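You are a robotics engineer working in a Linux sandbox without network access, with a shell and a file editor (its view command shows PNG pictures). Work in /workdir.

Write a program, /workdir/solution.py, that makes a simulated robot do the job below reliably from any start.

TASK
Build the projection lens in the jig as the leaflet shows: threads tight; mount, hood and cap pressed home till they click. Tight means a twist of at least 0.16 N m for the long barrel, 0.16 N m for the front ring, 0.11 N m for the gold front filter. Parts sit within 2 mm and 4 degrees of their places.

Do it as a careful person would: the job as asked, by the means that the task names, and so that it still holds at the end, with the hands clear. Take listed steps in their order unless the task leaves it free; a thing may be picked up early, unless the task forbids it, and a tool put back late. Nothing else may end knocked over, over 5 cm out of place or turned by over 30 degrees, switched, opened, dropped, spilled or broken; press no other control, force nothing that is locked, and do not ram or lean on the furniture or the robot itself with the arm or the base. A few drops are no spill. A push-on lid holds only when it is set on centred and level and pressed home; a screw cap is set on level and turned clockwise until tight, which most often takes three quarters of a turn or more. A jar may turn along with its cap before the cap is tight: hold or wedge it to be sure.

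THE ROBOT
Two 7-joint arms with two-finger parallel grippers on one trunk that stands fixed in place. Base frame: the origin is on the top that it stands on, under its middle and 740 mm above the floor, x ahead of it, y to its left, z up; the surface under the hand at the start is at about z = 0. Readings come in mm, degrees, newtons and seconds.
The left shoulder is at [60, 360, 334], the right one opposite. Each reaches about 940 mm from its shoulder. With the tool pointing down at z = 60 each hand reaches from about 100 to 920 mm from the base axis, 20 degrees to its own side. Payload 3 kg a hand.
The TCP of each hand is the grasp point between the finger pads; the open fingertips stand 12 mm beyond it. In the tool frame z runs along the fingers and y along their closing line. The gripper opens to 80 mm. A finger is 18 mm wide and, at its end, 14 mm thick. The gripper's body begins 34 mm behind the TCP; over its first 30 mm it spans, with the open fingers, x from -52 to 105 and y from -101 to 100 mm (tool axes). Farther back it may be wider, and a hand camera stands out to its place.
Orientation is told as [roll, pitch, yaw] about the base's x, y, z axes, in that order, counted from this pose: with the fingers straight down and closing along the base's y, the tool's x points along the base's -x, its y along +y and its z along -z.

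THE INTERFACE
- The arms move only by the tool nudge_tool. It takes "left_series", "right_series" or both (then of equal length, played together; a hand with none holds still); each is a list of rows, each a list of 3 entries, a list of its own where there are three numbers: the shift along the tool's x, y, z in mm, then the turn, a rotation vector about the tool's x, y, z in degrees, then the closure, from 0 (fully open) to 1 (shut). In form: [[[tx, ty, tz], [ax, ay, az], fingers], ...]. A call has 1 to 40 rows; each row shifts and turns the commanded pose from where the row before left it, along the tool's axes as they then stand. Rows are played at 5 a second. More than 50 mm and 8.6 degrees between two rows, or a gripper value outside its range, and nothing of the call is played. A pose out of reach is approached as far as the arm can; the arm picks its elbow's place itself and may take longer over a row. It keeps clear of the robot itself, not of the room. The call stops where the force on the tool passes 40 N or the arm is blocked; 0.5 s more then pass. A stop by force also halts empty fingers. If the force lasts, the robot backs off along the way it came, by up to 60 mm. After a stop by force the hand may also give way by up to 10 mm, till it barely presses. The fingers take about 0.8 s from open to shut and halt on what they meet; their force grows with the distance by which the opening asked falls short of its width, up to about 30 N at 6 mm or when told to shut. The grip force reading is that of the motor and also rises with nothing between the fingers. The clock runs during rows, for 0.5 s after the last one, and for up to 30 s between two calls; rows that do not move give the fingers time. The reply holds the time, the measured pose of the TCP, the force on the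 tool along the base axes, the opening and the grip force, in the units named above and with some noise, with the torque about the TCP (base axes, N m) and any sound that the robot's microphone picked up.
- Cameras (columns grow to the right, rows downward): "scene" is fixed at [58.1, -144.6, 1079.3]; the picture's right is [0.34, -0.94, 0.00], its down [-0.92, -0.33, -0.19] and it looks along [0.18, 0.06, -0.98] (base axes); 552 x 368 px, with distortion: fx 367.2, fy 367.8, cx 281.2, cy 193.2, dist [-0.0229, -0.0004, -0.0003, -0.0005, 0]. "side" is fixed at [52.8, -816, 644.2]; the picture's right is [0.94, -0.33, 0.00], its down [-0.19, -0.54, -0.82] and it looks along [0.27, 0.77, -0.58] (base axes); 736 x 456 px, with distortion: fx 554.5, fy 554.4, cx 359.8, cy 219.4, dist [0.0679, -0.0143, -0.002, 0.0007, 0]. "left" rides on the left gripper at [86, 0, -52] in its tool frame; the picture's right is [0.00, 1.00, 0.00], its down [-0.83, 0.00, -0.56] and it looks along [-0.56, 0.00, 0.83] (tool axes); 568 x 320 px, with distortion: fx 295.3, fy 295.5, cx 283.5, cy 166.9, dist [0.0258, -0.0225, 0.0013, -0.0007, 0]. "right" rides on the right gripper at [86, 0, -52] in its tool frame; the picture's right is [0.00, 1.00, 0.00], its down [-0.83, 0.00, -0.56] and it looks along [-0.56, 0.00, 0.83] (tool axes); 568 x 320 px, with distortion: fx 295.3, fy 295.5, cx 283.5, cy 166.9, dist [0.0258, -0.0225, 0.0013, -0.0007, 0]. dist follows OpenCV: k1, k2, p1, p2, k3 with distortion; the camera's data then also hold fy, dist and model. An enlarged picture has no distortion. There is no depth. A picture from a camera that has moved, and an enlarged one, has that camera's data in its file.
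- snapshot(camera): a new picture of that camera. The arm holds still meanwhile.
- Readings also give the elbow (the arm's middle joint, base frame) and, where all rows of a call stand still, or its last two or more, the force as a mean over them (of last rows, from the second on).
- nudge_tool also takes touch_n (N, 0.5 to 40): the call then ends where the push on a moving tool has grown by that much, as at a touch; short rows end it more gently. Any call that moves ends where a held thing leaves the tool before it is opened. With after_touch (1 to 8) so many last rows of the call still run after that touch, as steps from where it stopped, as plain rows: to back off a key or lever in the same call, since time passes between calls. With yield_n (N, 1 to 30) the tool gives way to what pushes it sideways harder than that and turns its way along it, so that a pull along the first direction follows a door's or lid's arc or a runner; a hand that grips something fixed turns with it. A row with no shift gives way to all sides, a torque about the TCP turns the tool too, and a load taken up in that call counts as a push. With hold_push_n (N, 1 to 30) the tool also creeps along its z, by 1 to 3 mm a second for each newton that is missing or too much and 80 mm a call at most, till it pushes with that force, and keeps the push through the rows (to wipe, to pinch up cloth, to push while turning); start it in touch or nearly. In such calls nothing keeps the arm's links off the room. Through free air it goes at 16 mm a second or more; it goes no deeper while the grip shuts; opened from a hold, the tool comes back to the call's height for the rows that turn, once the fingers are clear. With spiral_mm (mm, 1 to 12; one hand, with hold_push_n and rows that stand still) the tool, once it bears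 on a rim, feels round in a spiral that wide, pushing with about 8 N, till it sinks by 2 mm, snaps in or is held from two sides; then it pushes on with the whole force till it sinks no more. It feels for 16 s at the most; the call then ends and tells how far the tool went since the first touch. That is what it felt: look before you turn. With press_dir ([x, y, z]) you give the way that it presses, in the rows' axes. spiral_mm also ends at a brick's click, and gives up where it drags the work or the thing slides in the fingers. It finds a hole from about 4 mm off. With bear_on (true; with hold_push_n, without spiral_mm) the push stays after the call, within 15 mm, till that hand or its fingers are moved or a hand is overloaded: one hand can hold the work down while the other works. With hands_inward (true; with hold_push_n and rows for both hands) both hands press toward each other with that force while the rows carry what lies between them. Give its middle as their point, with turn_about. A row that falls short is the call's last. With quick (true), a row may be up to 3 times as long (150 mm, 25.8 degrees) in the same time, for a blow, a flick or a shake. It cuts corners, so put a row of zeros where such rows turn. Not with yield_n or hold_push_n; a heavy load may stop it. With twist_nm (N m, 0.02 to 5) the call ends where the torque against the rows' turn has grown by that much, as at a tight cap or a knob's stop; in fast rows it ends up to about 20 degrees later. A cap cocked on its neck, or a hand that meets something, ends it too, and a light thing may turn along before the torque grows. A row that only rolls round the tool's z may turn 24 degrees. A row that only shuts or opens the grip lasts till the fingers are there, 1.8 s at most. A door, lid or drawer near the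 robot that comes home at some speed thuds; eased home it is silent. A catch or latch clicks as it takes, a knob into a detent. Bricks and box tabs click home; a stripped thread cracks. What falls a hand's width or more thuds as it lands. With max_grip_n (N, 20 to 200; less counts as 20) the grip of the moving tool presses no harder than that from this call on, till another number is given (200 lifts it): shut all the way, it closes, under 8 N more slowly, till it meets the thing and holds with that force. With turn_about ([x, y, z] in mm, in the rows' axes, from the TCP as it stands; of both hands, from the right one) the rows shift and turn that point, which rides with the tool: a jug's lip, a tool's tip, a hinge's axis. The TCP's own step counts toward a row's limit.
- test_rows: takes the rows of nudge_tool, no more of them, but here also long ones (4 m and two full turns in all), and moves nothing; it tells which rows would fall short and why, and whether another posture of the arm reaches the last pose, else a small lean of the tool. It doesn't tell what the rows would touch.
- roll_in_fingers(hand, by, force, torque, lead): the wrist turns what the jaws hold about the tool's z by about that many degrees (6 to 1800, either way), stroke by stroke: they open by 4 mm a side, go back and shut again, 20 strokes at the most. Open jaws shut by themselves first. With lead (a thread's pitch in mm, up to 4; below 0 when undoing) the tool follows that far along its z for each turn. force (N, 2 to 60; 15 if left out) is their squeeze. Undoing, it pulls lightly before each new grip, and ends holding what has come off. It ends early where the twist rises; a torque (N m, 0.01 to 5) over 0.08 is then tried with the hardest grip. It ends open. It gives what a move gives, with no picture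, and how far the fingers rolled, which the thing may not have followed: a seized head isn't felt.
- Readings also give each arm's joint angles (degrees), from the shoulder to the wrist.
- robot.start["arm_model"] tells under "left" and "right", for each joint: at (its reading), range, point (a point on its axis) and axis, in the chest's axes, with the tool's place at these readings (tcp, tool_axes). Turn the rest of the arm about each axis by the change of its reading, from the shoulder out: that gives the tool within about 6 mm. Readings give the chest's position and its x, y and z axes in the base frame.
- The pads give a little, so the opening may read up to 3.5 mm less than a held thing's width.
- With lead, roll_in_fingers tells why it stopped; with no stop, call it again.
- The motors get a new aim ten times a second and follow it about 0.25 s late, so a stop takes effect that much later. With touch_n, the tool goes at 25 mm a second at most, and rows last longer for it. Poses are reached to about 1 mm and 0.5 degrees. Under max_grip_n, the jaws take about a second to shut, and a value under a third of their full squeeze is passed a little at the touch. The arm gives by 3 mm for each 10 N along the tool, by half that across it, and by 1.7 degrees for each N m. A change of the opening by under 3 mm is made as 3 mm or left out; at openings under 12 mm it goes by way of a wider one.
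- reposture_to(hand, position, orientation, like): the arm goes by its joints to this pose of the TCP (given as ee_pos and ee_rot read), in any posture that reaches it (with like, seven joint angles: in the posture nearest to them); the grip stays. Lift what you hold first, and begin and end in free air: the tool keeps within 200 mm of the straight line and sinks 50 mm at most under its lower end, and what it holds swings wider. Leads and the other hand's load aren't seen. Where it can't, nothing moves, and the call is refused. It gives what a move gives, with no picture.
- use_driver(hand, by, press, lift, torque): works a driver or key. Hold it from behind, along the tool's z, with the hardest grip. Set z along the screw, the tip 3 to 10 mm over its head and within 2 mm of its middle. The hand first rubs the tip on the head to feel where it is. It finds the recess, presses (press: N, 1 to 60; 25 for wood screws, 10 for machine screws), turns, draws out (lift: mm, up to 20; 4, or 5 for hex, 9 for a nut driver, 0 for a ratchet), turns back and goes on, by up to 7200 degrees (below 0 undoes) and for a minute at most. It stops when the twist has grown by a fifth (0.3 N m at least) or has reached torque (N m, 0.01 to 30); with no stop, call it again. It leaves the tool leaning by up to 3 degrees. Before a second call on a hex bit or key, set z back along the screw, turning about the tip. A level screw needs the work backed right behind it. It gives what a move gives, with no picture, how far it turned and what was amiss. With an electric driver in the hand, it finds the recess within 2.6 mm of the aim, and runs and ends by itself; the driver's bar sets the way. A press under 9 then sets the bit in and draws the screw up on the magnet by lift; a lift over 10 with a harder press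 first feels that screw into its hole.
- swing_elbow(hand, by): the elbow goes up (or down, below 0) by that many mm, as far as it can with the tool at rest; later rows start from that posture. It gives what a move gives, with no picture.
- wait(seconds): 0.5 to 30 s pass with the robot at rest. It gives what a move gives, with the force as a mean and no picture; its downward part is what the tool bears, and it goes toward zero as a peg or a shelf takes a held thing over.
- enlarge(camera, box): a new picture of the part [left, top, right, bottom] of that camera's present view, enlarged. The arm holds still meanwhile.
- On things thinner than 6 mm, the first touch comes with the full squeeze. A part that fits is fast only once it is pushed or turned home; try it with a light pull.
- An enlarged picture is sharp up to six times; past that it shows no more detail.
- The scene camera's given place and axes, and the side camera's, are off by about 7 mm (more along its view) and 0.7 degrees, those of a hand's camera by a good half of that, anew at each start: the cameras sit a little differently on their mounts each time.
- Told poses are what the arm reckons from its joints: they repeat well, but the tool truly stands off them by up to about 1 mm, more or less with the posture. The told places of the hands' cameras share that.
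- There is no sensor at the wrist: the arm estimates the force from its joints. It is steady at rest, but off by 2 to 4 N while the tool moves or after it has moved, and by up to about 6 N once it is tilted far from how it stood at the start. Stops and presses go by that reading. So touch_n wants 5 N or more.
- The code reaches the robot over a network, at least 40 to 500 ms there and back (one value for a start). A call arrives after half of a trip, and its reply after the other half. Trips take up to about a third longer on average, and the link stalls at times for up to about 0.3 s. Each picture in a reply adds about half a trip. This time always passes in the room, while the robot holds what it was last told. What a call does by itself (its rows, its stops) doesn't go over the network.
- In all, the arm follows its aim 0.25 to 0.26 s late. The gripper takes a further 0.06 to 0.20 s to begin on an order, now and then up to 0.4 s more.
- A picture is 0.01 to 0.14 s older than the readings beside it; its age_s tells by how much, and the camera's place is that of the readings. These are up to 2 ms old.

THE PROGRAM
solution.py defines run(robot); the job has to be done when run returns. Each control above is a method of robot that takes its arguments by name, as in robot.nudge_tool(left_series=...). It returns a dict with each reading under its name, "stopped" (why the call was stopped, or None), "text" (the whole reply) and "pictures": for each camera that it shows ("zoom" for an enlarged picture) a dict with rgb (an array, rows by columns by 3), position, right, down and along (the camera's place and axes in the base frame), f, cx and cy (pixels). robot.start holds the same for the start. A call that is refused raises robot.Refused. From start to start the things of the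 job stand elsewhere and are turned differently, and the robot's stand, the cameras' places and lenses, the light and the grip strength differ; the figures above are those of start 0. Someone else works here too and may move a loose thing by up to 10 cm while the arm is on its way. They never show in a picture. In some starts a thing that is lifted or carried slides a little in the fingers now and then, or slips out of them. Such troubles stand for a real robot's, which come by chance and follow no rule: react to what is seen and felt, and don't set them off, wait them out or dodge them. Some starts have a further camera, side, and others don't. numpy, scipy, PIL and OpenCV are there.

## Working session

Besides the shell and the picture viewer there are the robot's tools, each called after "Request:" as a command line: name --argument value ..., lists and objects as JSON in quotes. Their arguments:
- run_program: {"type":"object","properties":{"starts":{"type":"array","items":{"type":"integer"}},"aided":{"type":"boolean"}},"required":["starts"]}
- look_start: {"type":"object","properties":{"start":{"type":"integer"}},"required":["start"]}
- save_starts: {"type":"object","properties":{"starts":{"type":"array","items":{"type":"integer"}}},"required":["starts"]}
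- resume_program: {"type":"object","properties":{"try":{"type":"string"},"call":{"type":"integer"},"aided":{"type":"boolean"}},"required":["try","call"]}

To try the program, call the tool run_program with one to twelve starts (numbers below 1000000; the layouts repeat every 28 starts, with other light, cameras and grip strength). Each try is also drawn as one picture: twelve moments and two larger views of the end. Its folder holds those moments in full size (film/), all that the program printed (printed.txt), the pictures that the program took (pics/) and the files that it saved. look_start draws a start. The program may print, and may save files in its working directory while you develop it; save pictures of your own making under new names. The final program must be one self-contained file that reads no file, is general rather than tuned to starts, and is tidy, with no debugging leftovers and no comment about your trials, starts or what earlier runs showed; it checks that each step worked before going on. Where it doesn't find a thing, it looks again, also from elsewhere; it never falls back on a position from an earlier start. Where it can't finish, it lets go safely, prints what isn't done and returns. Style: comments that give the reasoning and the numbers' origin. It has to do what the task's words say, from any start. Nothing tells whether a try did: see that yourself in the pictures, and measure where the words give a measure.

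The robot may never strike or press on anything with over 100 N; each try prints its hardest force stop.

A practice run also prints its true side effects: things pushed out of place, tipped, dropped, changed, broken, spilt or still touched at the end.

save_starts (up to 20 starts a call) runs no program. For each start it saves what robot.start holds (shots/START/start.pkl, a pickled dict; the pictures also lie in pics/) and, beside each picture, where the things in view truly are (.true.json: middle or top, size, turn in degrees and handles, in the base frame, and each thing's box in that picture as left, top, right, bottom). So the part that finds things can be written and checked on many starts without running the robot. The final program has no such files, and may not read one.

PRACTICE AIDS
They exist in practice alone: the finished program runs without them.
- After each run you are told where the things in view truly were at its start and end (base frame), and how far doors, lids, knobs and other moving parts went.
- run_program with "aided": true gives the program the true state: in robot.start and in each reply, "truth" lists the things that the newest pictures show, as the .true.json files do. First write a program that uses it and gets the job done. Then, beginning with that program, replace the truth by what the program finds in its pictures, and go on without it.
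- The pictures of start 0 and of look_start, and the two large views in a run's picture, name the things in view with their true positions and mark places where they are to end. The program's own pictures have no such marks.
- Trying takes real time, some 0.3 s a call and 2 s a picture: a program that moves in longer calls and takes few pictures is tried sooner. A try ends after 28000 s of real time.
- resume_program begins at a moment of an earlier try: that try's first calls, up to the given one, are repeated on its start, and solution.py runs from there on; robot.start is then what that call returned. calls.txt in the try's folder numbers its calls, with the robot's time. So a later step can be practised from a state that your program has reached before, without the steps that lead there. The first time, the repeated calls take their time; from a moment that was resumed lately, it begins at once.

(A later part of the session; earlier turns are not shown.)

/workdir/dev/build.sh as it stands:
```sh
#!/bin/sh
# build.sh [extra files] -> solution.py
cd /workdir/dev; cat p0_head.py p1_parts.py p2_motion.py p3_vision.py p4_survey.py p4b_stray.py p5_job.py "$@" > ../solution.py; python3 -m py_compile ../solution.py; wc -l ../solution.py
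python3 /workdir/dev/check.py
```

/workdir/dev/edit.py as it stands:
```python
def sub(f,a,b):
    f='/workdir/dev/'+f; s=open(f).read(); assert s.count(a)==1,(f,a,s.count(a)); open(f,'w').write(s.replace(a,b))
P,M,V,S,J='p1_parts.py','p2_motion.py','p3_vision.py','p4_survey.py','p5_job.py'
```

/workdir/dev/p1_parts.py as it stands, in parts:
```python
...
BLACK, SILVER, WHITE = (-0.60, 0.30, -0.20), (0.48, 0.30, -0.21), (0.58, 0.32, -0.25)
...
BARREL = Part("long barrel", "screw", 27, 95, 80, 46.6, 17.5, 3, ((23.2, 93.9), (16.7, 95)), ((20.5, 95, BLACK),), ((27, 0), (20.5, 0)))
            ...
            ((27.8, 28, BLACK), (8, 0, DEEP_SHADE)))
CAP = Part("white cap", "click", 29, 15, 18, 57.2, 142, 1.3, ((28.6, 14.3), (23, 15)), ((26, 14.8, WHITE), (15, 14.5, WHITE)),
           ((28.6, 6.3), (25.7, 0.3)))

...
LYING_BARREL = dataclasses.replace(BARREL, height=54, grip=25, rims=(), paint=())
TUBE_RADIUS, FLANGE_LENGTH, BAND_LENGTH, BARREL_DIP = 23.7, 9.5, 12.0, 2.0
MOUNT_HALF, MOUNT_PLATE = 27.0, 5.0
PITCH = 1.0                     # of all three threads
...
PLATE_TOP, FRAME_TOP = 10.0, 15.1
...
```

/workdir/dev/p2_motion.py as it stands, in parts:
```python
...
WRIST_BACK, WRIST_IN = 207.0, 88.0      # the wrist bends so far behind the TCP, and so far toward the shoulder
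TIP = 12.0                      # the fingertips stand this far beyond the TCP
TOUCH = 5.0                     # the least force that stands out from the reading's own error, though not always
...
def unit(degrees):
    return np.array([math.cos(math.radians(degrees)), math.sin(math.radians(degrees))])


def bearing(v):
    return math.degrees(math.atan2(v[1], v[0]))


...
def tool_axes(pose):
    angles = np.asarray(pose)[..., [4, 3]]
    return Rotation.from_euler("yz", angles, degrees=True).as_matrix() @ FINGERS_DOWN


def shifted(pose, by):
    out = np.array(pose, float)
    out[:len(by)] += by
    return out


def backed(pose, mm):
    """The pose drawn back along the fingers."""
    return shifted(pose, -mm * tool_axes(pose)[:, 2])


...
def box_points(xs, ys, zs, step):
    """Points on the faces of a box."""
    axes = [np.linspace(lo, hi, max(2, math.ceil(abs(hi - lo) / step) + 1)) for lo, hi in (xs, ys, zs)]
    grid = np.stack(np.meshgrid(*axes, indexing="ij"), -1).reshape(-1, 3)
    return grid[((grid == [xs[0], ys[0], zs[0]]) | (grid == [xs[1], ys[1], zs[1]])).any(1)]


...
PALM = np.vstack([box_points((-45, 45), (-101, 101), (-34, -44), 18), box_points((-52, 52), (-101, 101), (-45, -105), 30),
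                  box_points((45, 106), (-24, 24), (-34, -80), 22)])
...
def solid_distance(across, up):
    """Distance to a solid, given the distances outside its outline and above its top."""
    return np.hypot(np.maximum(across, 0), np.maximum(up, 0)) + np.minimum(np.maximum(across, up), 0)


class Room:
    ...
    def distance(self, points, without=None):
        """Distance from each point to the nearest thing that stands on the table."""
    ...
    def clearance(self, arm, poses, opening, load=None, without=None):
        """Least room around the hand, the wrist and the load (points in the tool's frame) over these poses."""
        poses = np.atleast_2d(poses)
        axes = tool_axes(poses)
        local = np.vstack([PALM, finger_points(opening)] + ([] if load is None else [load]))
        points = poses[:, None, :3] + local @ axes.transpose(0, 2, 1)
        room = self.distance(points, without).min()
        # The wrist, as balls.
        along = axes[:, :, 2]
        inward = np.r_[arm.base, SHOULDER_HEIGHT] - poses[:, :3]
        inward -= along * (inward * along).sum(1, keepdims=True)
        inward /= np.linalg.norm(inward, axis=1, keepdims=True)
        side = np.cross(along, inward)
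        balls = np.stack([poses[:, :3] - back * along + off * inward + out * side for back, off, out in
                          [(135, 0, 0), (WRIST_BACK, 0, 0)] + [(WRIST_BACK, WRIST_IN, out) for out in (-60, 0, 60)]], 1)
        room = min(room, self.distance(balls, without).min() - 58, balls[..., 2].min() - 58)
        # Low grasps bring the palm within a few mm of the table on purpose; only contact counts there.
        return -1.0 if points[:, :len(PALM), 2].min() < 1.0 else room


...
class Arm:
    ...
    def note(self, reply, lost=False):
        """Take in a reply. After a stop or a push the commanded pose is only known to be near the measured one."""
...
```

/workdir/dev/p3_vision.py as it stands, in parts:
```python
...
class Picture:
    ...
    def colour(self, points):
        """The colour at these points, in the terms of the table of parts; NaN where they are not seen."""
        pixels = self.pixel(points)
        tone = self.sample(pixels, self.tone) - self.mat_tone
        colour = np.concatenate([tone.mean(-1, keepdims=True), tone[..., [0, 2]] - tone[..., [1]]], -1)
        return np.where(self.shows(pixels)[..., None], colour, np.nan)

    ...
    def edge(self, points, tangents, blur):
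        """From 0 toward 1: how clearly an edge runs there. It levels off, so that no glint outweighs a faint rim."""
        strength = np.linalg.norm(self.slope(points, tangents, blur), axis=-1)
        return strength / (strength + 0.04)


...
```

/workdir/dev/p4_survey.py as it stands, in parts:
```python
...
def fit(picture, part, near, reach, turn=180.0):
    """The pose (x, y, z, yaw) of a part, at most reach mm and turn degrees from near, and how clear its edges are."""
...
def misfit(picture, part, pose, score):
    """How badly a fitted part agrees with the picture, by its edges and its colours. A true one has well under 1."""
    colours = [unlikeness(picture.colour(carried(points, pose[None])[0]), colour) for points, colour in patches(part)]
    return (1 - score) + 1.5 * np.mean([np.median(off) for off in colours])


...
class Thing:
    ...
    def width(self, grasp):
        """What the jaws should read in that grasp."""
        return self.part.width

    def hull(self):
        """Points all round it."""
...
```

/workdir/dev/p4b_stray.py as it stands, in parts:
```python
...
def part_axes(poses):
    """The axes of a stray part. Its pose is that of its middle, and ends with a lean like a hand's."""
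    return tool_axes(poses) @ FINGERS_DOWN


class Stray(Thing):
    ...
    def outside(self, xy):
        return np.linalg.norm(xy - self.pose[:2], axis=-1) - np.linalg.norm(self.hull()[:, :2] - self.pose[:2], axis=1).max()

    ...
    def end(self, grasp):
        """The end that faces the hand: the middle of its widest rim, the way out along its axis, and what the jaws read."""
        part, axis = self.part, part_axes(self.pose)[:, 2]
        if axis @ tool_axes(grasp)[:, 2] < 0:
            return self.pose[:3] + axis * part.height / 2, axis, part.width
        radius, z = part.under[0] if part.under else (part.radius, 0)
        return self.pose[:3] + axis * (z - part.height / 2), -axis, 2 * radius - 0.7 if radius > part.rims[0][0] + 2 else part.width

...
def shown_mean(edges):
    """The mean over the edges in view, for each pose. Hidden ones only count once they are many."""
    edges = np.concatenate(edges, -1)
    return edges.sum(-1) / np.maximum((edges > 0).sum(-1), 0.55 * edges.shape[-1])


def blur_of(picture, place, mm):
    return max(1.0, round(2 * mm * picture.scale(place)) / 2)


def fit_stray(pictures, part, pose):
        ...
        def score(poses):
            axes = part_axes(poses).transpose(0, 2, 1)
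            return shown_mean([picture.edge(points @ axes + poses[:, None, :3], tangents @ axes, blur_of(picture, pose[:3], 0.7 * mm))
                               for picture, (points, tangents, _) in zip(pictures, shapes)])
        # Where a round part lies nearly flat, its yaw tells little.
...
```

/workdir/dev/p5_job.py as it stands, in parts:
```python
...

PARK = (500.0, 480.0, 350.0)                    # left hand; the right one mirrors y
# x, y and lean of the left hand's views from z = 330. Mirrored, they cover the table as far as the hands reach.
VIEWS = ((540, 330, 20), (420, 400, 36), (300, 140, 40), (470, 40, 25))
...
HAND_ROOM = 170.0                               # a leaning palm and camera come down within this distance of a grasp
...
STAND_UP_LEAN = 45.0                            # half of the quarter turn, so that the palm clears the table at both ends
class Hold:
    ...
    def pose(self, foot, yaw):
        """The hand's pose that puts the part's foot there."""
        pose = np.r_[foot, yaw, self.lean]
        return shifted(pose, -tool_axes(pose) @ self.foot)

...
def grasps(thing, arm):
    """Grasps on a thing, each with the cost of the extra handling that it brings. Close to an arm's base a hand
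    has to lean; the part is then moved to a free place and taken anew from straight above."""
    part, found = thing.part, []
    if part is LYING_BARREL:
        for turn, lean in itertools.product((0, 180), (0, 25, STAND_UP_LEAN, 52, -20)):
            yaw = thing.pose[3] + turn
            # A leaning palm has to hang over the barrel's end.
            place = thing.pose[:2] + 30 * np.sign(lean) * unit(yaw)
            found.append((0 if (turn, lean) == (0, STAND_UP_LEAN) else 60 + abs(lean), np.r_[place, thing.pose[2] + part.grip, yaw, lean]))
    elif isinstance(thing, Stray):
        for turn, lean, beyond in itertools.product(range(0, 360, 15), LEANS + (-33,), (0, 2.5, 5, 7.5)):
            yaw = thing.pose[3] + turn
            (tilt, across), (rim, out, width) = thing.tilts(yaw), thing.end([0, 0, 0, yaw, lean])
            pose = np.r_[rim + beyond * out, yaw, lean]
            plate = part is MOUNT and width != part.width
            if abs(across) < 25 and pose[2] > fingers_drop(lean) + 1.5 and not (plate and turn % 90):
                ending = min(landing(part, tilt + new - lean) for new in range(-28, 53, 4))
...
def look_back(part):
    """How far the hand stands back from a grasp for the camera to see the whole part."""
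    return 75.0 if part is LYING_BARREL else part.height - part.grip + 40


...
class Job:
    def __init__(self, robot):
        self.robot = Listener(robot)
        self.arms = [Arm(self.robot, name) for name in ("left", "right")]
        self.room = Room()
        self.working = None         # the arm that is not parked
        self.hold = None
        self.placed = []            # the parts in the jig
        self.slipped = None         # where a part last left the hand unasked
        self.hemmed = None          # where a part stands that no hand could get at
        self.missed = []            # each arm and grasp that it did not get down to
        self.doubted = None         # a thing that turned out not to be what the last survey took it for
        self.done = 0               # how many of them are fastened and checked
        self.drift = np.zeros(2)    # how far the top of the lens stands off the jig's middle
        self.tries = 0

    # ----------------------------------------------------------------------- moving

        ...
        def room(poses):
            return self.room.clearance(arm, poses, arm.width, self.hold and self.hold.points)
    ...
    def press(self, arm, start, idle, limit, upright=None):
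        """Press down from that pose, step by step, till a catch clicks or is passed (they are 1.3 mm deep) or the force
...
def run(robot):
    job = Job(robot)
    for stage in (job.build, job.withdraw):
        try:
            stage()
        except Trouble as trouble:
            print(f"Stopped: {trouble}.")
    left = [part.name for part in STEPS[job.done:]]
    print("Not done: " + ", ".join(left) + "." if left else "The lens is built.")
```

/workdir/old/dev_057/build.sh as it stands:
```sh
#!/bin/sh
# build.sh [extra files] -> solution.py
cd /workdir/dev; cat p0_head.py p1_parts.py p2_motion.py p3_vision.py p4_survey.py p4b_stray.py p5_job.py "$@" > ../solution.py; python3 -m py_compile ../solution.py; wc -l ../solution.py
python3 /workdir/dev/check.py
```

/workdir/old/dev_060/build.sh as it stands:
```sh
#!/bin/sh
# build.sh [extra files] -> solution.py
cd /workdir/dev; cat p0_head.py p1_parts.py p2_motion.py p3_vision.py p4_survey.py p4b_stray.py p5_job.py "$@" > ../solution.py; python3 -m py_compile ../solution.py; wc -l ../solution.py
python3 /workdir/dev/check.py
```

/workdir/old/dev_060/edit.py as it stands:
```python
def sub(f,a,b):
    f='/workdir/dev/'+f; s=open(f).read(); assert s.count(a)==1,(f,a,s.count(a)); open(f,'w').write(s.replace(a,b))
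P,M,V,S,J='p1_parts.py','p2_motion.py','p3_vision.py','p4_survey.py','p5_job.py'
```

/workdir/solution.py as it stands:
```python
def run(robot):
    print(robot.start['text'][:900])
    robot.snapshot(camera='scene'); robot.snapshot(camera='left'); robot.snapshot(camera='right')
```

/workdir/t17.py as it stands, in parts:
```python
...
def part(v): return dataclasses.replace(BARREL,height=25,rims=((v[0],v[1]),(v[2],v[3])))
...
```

```bash
cd /workdir && cat > /tmp/e3.py <<'EOF'
exec(open('/workdir/dev/edit.py').read())
sub(J,'''PARK = (500.0, 480.0, 350.0)                    # left hand; the right one mirrors y
''','')
sub(M,'''TIP = 12.0  ''','''PARK = (500.0, 480.0, 350.0)    # where the left hand waits, clear of the work; the right one mirrors y
TIP = 12.0  ''')
sub(M,'''        poses = np.atleast_2d(poses)
        axes = tool_axes(poses)
        local = np.vstack([PALM''','''        def distance(points):
            # The other hand waits at its side, where the robot's own check leaves it no margin.
            across = np.linalg.norm(points[..., :2] - [PARK[0], -PARK[1] * arm.side], axis=-1) - 115
            return np.minimum(self.distance(points, without), solid_distance(across, PARK[2] - TIP - points[..., 2]))
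        poses = np.atleast_2d(poses)
        axes = tool_axes(poses)
        local = np.vstack([PALM''')
sub(M,'room = self.distance(points, without).min()','room = distance(points).min()')
sub(M,'room = min(room, self.distance(balls, without).min() - 58,','room = min(room, distance(balls).min() - 58,')
sub(S,'''        return self.part.width

    def hull(self):''','''        on_flange = self.part is LYING_BARREL and (grasp[:2] - self.pose[:2]) @ unit(self.pose[3]) < -20
        return 2 * BARREL.radius - 1 if on_flange else self.part.width

    def hull(self):''')
sub(J,'''            # A leaning palm has to hang over the barrel's end.
            place = thing.pose[:2] + 30 * np.sign(lean) * unit(yaw)
''','''            # A leaning palm has to hang over the barrel's end. At the wide end the pads have to be well on the flange.
            place = thing.pose[:2] + (30 if (turn == 0) == (lean > 0) else 37) * np.sign(lean) * unit(yaw)
''')
EOF
python3 /tmp/e3.py && dev/build.sh && awk 'length>130' solution.py | wc -l && awk 'length>130 {print FILENAME":"FNR": "length}' dev/p*.py | tr '\n' ' '; which pyflakes flake8 pycodestyle; python3 -c "import pyflakes" 
```

```text
1671 ../solution.py
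undefined set() set() unused ['run']
15
dev/p1_parts.py:45: 136 dev/p2_motion.py:266: 132 dev/p2_motion.py:307: 132 dev/p4_survey.py:52: 131 dev/p4_survey.py:226: 132 dev/p4_survey.py:244: 131 dev/p4b_stray.py:33: 132 dev/p4b_stray.py:90: 134 dev/p4b_stray.py:125: 136 dev/p5_job.py:68: 139 dev/p5_job.py:184: 150 dev/p5_job.py:279: 144 dev/p5_job.py:351: 137 dev/p5_job.py:385: 138 dev/p5_job.py:590: 136 which: no pyflakes in (/usr/local/sbin:/usr/local/bin:/usr/sbin:/usr/bin:/sbin:/bin)
which: no flake8 in (/usr/local/sbin:/usr/local/bin:/usr/sbin:/usr/bin:/sbin:/bin)
which: no pycodestyle in (/usr/local/sbin:/usr/local/bin:/usr/sbin:/usr/bin:/sbin:/bin)
Traceback (most recent call last):
  File "<string>", line 1, in <module>
    import pyflakes
ModuleNotFoundError: No module named 'pyflakes'
```

```bash
cd /workdir && awk 'length>128 {print FILENAME":"FNR":"$0}' dev/p*.py | sed 's/^dev\///'
```

```text
p1_parts.py:45:BARREL = Part("long barrel", "screw", 27, 95, 80, 46.6, 17.5, 3, ((23.2, 93.9), (16.7, 95)), ((20.5, 95, BLACK),), ((27, 0), (20.5, 0)))
p1_parts.py:65:    Part("aperture ring", "slide", 27.5, 16, 15, 53.2, 27, 0, ((26.8, 15.6), (23.7, 15)), ((25.3, 15.8, SILVER), (8, 0, SHADE))),
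p1_parts.py:66:    Part("orange trim ring", "slide", 27.5, 11, 14, 53.2, 43, 0, ((26.9, 10.5), (23.7, 10)), ((25.2, 11, ORANGE), (8, 0, SHADE))),
p1_parts.py:67:    Part("focus ring", "slide", 28, 44, 38, 55.3, 54, 0, ((27.4, 43.6), (23.7, 43)), ((25.7, 43.5, BLACK), (8, 10, DEEP_SHADE))),
p2_motion.py:266:        reply = self.note(self.robot.roll_in_fingers(hand=self.name, by=degrees, force=force, torque=torque, lead=PITCH), lost=True)
p2_motion.py:307:                self.note(self.robot.reposture_to(hand=self.name, position=[*place.tolist(), 320.0], orientation=[0, 0, float(yaw)],
p4_survey.py:52:            return np.array([(u, v, part.grip + math.sqrt(TUBE_RADIUS ** 2 - v * v)) for u in alongs for v in (-14, -7, 0, 7, 14)])
p4_survey.py:136:        views = [(picture, (pose[:3] + [0, 0, FRAME_TOP] - picture.place) @ picture.axes, np.r_[unit(pose[3]), 0] @ picture.axes)
p4_survey.py:226:                points = np.vstack([points, box_points((-MOUNT_HALF, MOUNT_HALF), (-MOUNT_HALF, MOUNT_HALF), (0, MOUNT_PLATE), 18)])
p4_survey.py:244:    return min(alike + [part], key=lambda other: misfit(picture, other, *fit(picture, other, pose, 10, 8)) - 0.1 * (other is part))
p4b_stray.py:33:        return self.pose[:3] + axis * (z - part.height / 2), -axis, 2 * radius - 0.7 if radius > part.rims[0][0] + 2 else part.width
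p4b_stray.py:67:        flanks = [radius * np.cross(side, [0, 0, way]) + [0, 0, z] for way in (-1, 1) for z in np.arange(ends[0] + 2, ends[1], 4)]
p4b_stray.py:90:            return shown_mean([picture.edge(points @ axes + poses[:, None, :3], tangents @ axes, blur_of(picture, pose[:3], 0.7 * mm))
p4b_stray.py:95:    seen = np.vstack([picture.colour(points @ part_axes(pose).T + pose[:3]) for picture, (_, _, points) in zip(pictures, shapes)])
p4b_stray.py:125:        if len(tried) < 10 and all(math.dist(rim[:3], at) + 20 * math.dist(axis, way) > 12 for at, way in tried) and not taken(rim[:2]):
p5_job.py:68:            found.append((0 if (turn, lean) == (0, STAND_UP_LEAN) else 60 + abs(lean), np.r_[place, thing.pose[2] + part.grip, yaw, lean]))
p5_job.py:180:        for lean, arm in itertools.product((0, 30), sorted(self.arms, key=lambda arm: abs(math.dist(arm.base, place[:2]) - 480))):
p5_job.py:184:                poses = (backed(np.r_[place, bearing(place[:2] - arm.base) - arm.side * turn, lean], 1.6 * half + more) for more in range(0, 150, 25))
p5_job.py:279:                    cost += 80 * sum(other is arm and pose[4] == grasp[4] and math.dist(pose[:3], grasp[:3]) < 4 for other, pose in self.missed)
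p5_job.py:351:                if (self.room.clearance(arm, [backed(pose, look_back(hold.part)), shifted(pose, [0, 0, 25]), pose], 80, hold.points) > 12
p5_job.py:385:        near = [thing for thing in self.room.things if thing.part and thing.outside(xy) > 0 and math.dist(thing.pose[:2], xy) < HAND_ROOM]
p5_job.py:413:        """The ways in which the part may lie within reach of that place, the best first. The other parts' places are left out."""
p5_job.py:590:            reached = self.press(arm, shifted(start, [0, 0, 1.3 if lift else -1.2]), idle, 24, upright)    # the pads slip at about 28 N
```

```bash
cd /workdir && cat > /tmp/e4.py <<'EOF'
exec(open('/workdir/dev/edit.py').read())
T='p4b_stray.py'
sub(P,'''((23.2, 93.9), (16.7, 95)), ((20.5, 95, BLACK),), ((27, 0), (20.5, 0)))''','''((23.2, 93.9), (16.7, 95)),
              ((20.5, 95, BLACK),), ((27, 0), (20.5, 0)))''')
sub(P,'''((26.8, 15.6), (23.7, 15)), ((25.3''','''((26.8, 15.6), (23.7, 15)),
         ((25.3''')
sub(P,'''((26.9, 10.5), (23.7, 10)), ((25.2''','''((26.9, 10.5), (23.7, 10)),
         ((25.2''')
sub(P,'''((27.4, 43.6), (23.7, 43)), ((25.7''','''((27.4, 43.6), (23.7, 43)),
         ((25.7''')
sub(P,'''((28.6, 14.3), (23, 15)), ((26, 14.8, WHITE), (15, 14.5, WHITE)),
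           ((28.6, 6.3), (25.7, 0.3)))''','''((28.6, 14.3), (23, 15)),
           ((26, 14.8, WHITE), (15, 14.5, WHITE)), ((28.6, 6.3), (25.7, 0.3)))''')
sub(M,'''        reply = self.note(self.robot.roll_in_fingers(hand=self.name, by=degrees, force=force, torque=torque, lead=PITCH), lost=True)
''','''        reply = self.robot.roll_in_fingers(hand=self.name, by=degrees, force=force, torque=torque, lead=PITCH)
        self.note(reply, lost=True)
''')
sub(M,'''                self.note(self.robot.reposture_to(hand=self.name, position=[*place.tolist(), 320.0], orientation=[0, 0, float(yaw)],
                                                  like=list(self.robot.start[self.name + "_joint angles"])), lost=True)
''','''                reply = self.robot.reposture_to(hand=self.name, position=[*place.tolist(), 320], orientation=[0, 0, float(yaw)],
                                                like=list(self.robot.start[self.name + "_joint angles"]))
                self.note(reply, lost=True)
''')
sub(S,'''            return np.array([(u, v, part.grip + math.sqrt(TUBE_RADIUS ** 2 - v * v)) for u in alongs for v in (-14, -7, 0, 7, 14)])
''','''            return np.array([(u, v, part.grip + math.sqrt(TUBE_RADIUS ** 2 - v * v)) for u in alongs for v in range(-14, 15, 7)])
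'''.replace("np.array([(u, v, part.grip + math.sqrt(TUBE_RADIUS ** 2 - v * v)) for u","np.array([(u, v, part.grip + math.sqrt(TUBE_RADIUS ** 2 - v * v))\n                             for u"))
sub(S,'''        views = [(picture, (pose[:3] + [0, 0, FRAME_TOP] - picture.place) @ picture.axes, np.r_[unit(pose[3]), 0] @ picture.axes)
                 for picture, pose, score in fits if score > clear]
''','''        views = [(picture, (pose[:3] + [0, 0, FRAME_TOP] - picture.place) @ picture.axes,
                  np.r_[unit(pose[3]), 0] @ picture.axes) for picture, pose, score in fits if score > clear]
''')
sub(S,'''                points = np.vstack([points, box_points((-MOUNT_HALF, MOUNT_HALF), (-MOUNT_HALF, MOUNT_HALF), (0, MOUNT_PLATE), 18)])
''','''                side = (-MOUNT_HALF, MOUNT_HALF)
                points = np.vstack([points, box_points(side, side, (0, MOUNT_PLATE), 18)])
''')
sub(S,'''    return min(alike + [part], key=lambda other: misfit(picture, other, *fit(picture, other, pose, 10, 8)) - 0.1 * (other is part))
''','''    return min(alike + [part],
               key=lambda other: misfit(picture, other, *fit(picture, other, pose, 10, 8)) - 0.1 * (other is part))
''')
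sub(T,'''        return self.pose[:3] + axis * (z - part.height / 2), -axis, 2 * radius - 0.7 if radius > part.rims[0][0] + 2 else part.width
''','''        width = 2 * radius - 0.7 if radius > part.rims[0][0] + 2 else part.width        # the pads give a little
        return self.pose[:3] + axis * (z - part.height / 2), -axis, width
''')
sub(T,'''        flanks = [radius * np.cross(side, [0, 0, way]) + [0, 0, z] for way in (-1, 1) for z in np.arange(ends[0] + 2, ends[1], 4)]
''','''        flanks = [radius * np.cross(side, [0, 0, way]) + [0, 0, z]
                  for way in (-1, 1) for z in np.arange(ends[0] + 2, ends[1], 4)]
''')
sub(T,'''            axes = part_axes(poses).transpose(0, 2, 1)
            return shown_mean([picture.edge(points @ axes + poses[:, None, :3], tangents @ axes, blur_of(picture, pose[:3], 0.7 * mm))
''','''            axes, middles = part_axes(poses).transpose(0, 2, 1), poses[:, None, :3]
            return shown_mean([picture.edge(points @ axes + middles, tangents @ axes, blur_of(picture, pose[:3], 0.7 * mm))
''')
sub(T,'''    seen = np.vstack([picture.colour(points @ part_axes(pose).T + pose[:3]) for picture, (_, _, points) in zip(pictures, shapes)])
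''','''    seen = np.vstack([picture.colour(points @ part_axes(pose).T + pose[:3])
                      for picture, (_, _, points) in zip(pictures, shapes)])
''')
sub(T,'''        if len(tried) < 10 and all(math.dist(rim[:3], at) + 20 * math.dist(axis, way) > 12 for at, way in tried) and not taken(rim[:2]):
''','''        fresh = all(math.dist(rim[:3], at) + 20 * math.dist(axis, way) > 12 for at, way in tried)
        if len(tried) < 10 and fresh and not taken(rim[:2]):
''')
sub(J,'''            found.append((0 if (turn, lean) == (0, STAND_UP_LEAN) else 60 + abs(lean), np.r_[place, thing.pose[2] + part.grip, yaw, lean]))
''','''            cost = 0 if (turn, lean) == (0, STAND_UP_LEAN) else 60 + abs(lean)
            found.append((cost, np.r_[place, thing.pose[2] + part.grip, yaw, lean]))
''')
sub(J,'''        for lean, arm in itertools.product((0, 30), sorted(self.arms, key=lambda arm: abs(math.dist(arm.base, place[:2]) - 480))):
''','''        arms = sorted(self.arms, key=lambda arm: abs(math.dist(arm.base, place[:2]) - 480))     # the middle of an arm's reach
        for lean, arm in itertools.product((0, 30), arms):
''')
sub(J,'''                poses = (backed(np.r_[place, bearing(place[:2] - arm.base) - arm.side * turn, lean], 1.6 * half + more) for more in range(0, 150, 25))
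''','''                on_it = np.r_[place, bearing(place[:2] - arm.base) - arm.side * turn, lean]
                poses = (backed(on_it, 1.6 * half + more) for more in range(0, 150, 25))
''')
sub(J,'''                    cost += 80 * sum(other is arm and pose[4] == grasp[4] and math.dist(pose[:3], grasp[:3]) < 4 for other, pose in self.missed)
''','''                    cost += 80 * sum(other is arm and pose[4] == grasp[4] and math.dist(pose[:3], grasp[:3]) < 4
                                     for other, pose in self.missed)
''')
sub(J,'''                if (self.room.clearance(arm, [backed(pose, look_back(hold.part)), shifted(pose, [0, 0, 25]), pose], 80, hold.points) > 12
''','''                poses = [backed(pose, look_back(hold.part)), shifted(pose, [0, 0, 25]), pose]
                if (self.room.clearance(arm, poses, 80, hold.points) > 12
''')
sub(J,'''        near = [thing for thing in self.room.things if thing.part and thing.outside(xy) > 0 and math.dist(thing.pose[:2], xy) < HAND_ROOM]
''','''        near = [thing for thing in self.room.things
                if thing.part and thing.outside(xy) > 0 and math.dist(thing.pose[:2], xy) < HAND_ROOM]
''')
sub(J,'''        """The ways in which the part may lie within reach of that place, the best first. The other parts' places are left out."""
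''','''        """The ways in which the part may lie within reach of that place and clear of the other parts, the best first."""
''')
sub(J,'''            reached = self.press(arm, shifted(start, [0, 0, 1.3 if lift else -1.2]), idle, 24, upright)    # the pads slip at about 28 N
''','''            # The pads slip at about 28 N.
            reached = self.press(arm, shifted(start, [0, 0, 1.3 if lift else -1.2]), idle, 24, upright)
''')
sub(J,'''        except Trouble as trouble:
''','''        except Exception as trouble:        # whatever went wrong, the hands still let go and withdraw
''')
sub(J,'''        self.done = 0               # how many of them are fastened and checked
''','')
sub(J,'''        self.placed = []            # the parts in the jig
''','''        self.placed = []            # the parts in the jig
        self.done = 0               # how many of them are fastened and checked
''')
sub(J,'''        self.tries = 0

''','''        self.tries = 0              # failed tries at the part that is due

''')
EOF
python3 /tmp/e4.py && dev/build.sh && awk 'length>128 {print FILENAME":"FNR":"length}' dev/p*.py; grep -n -i "trial\|start [0-9]\|earlier run\|debug\|TODO\|truth" solution.py; md5sum solution.py
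```

```text
1691 ../solution.py
undefined set() set() unused ['run']
afa38fefe0e0d4d92b16f46b73f2de07  solution.py
```

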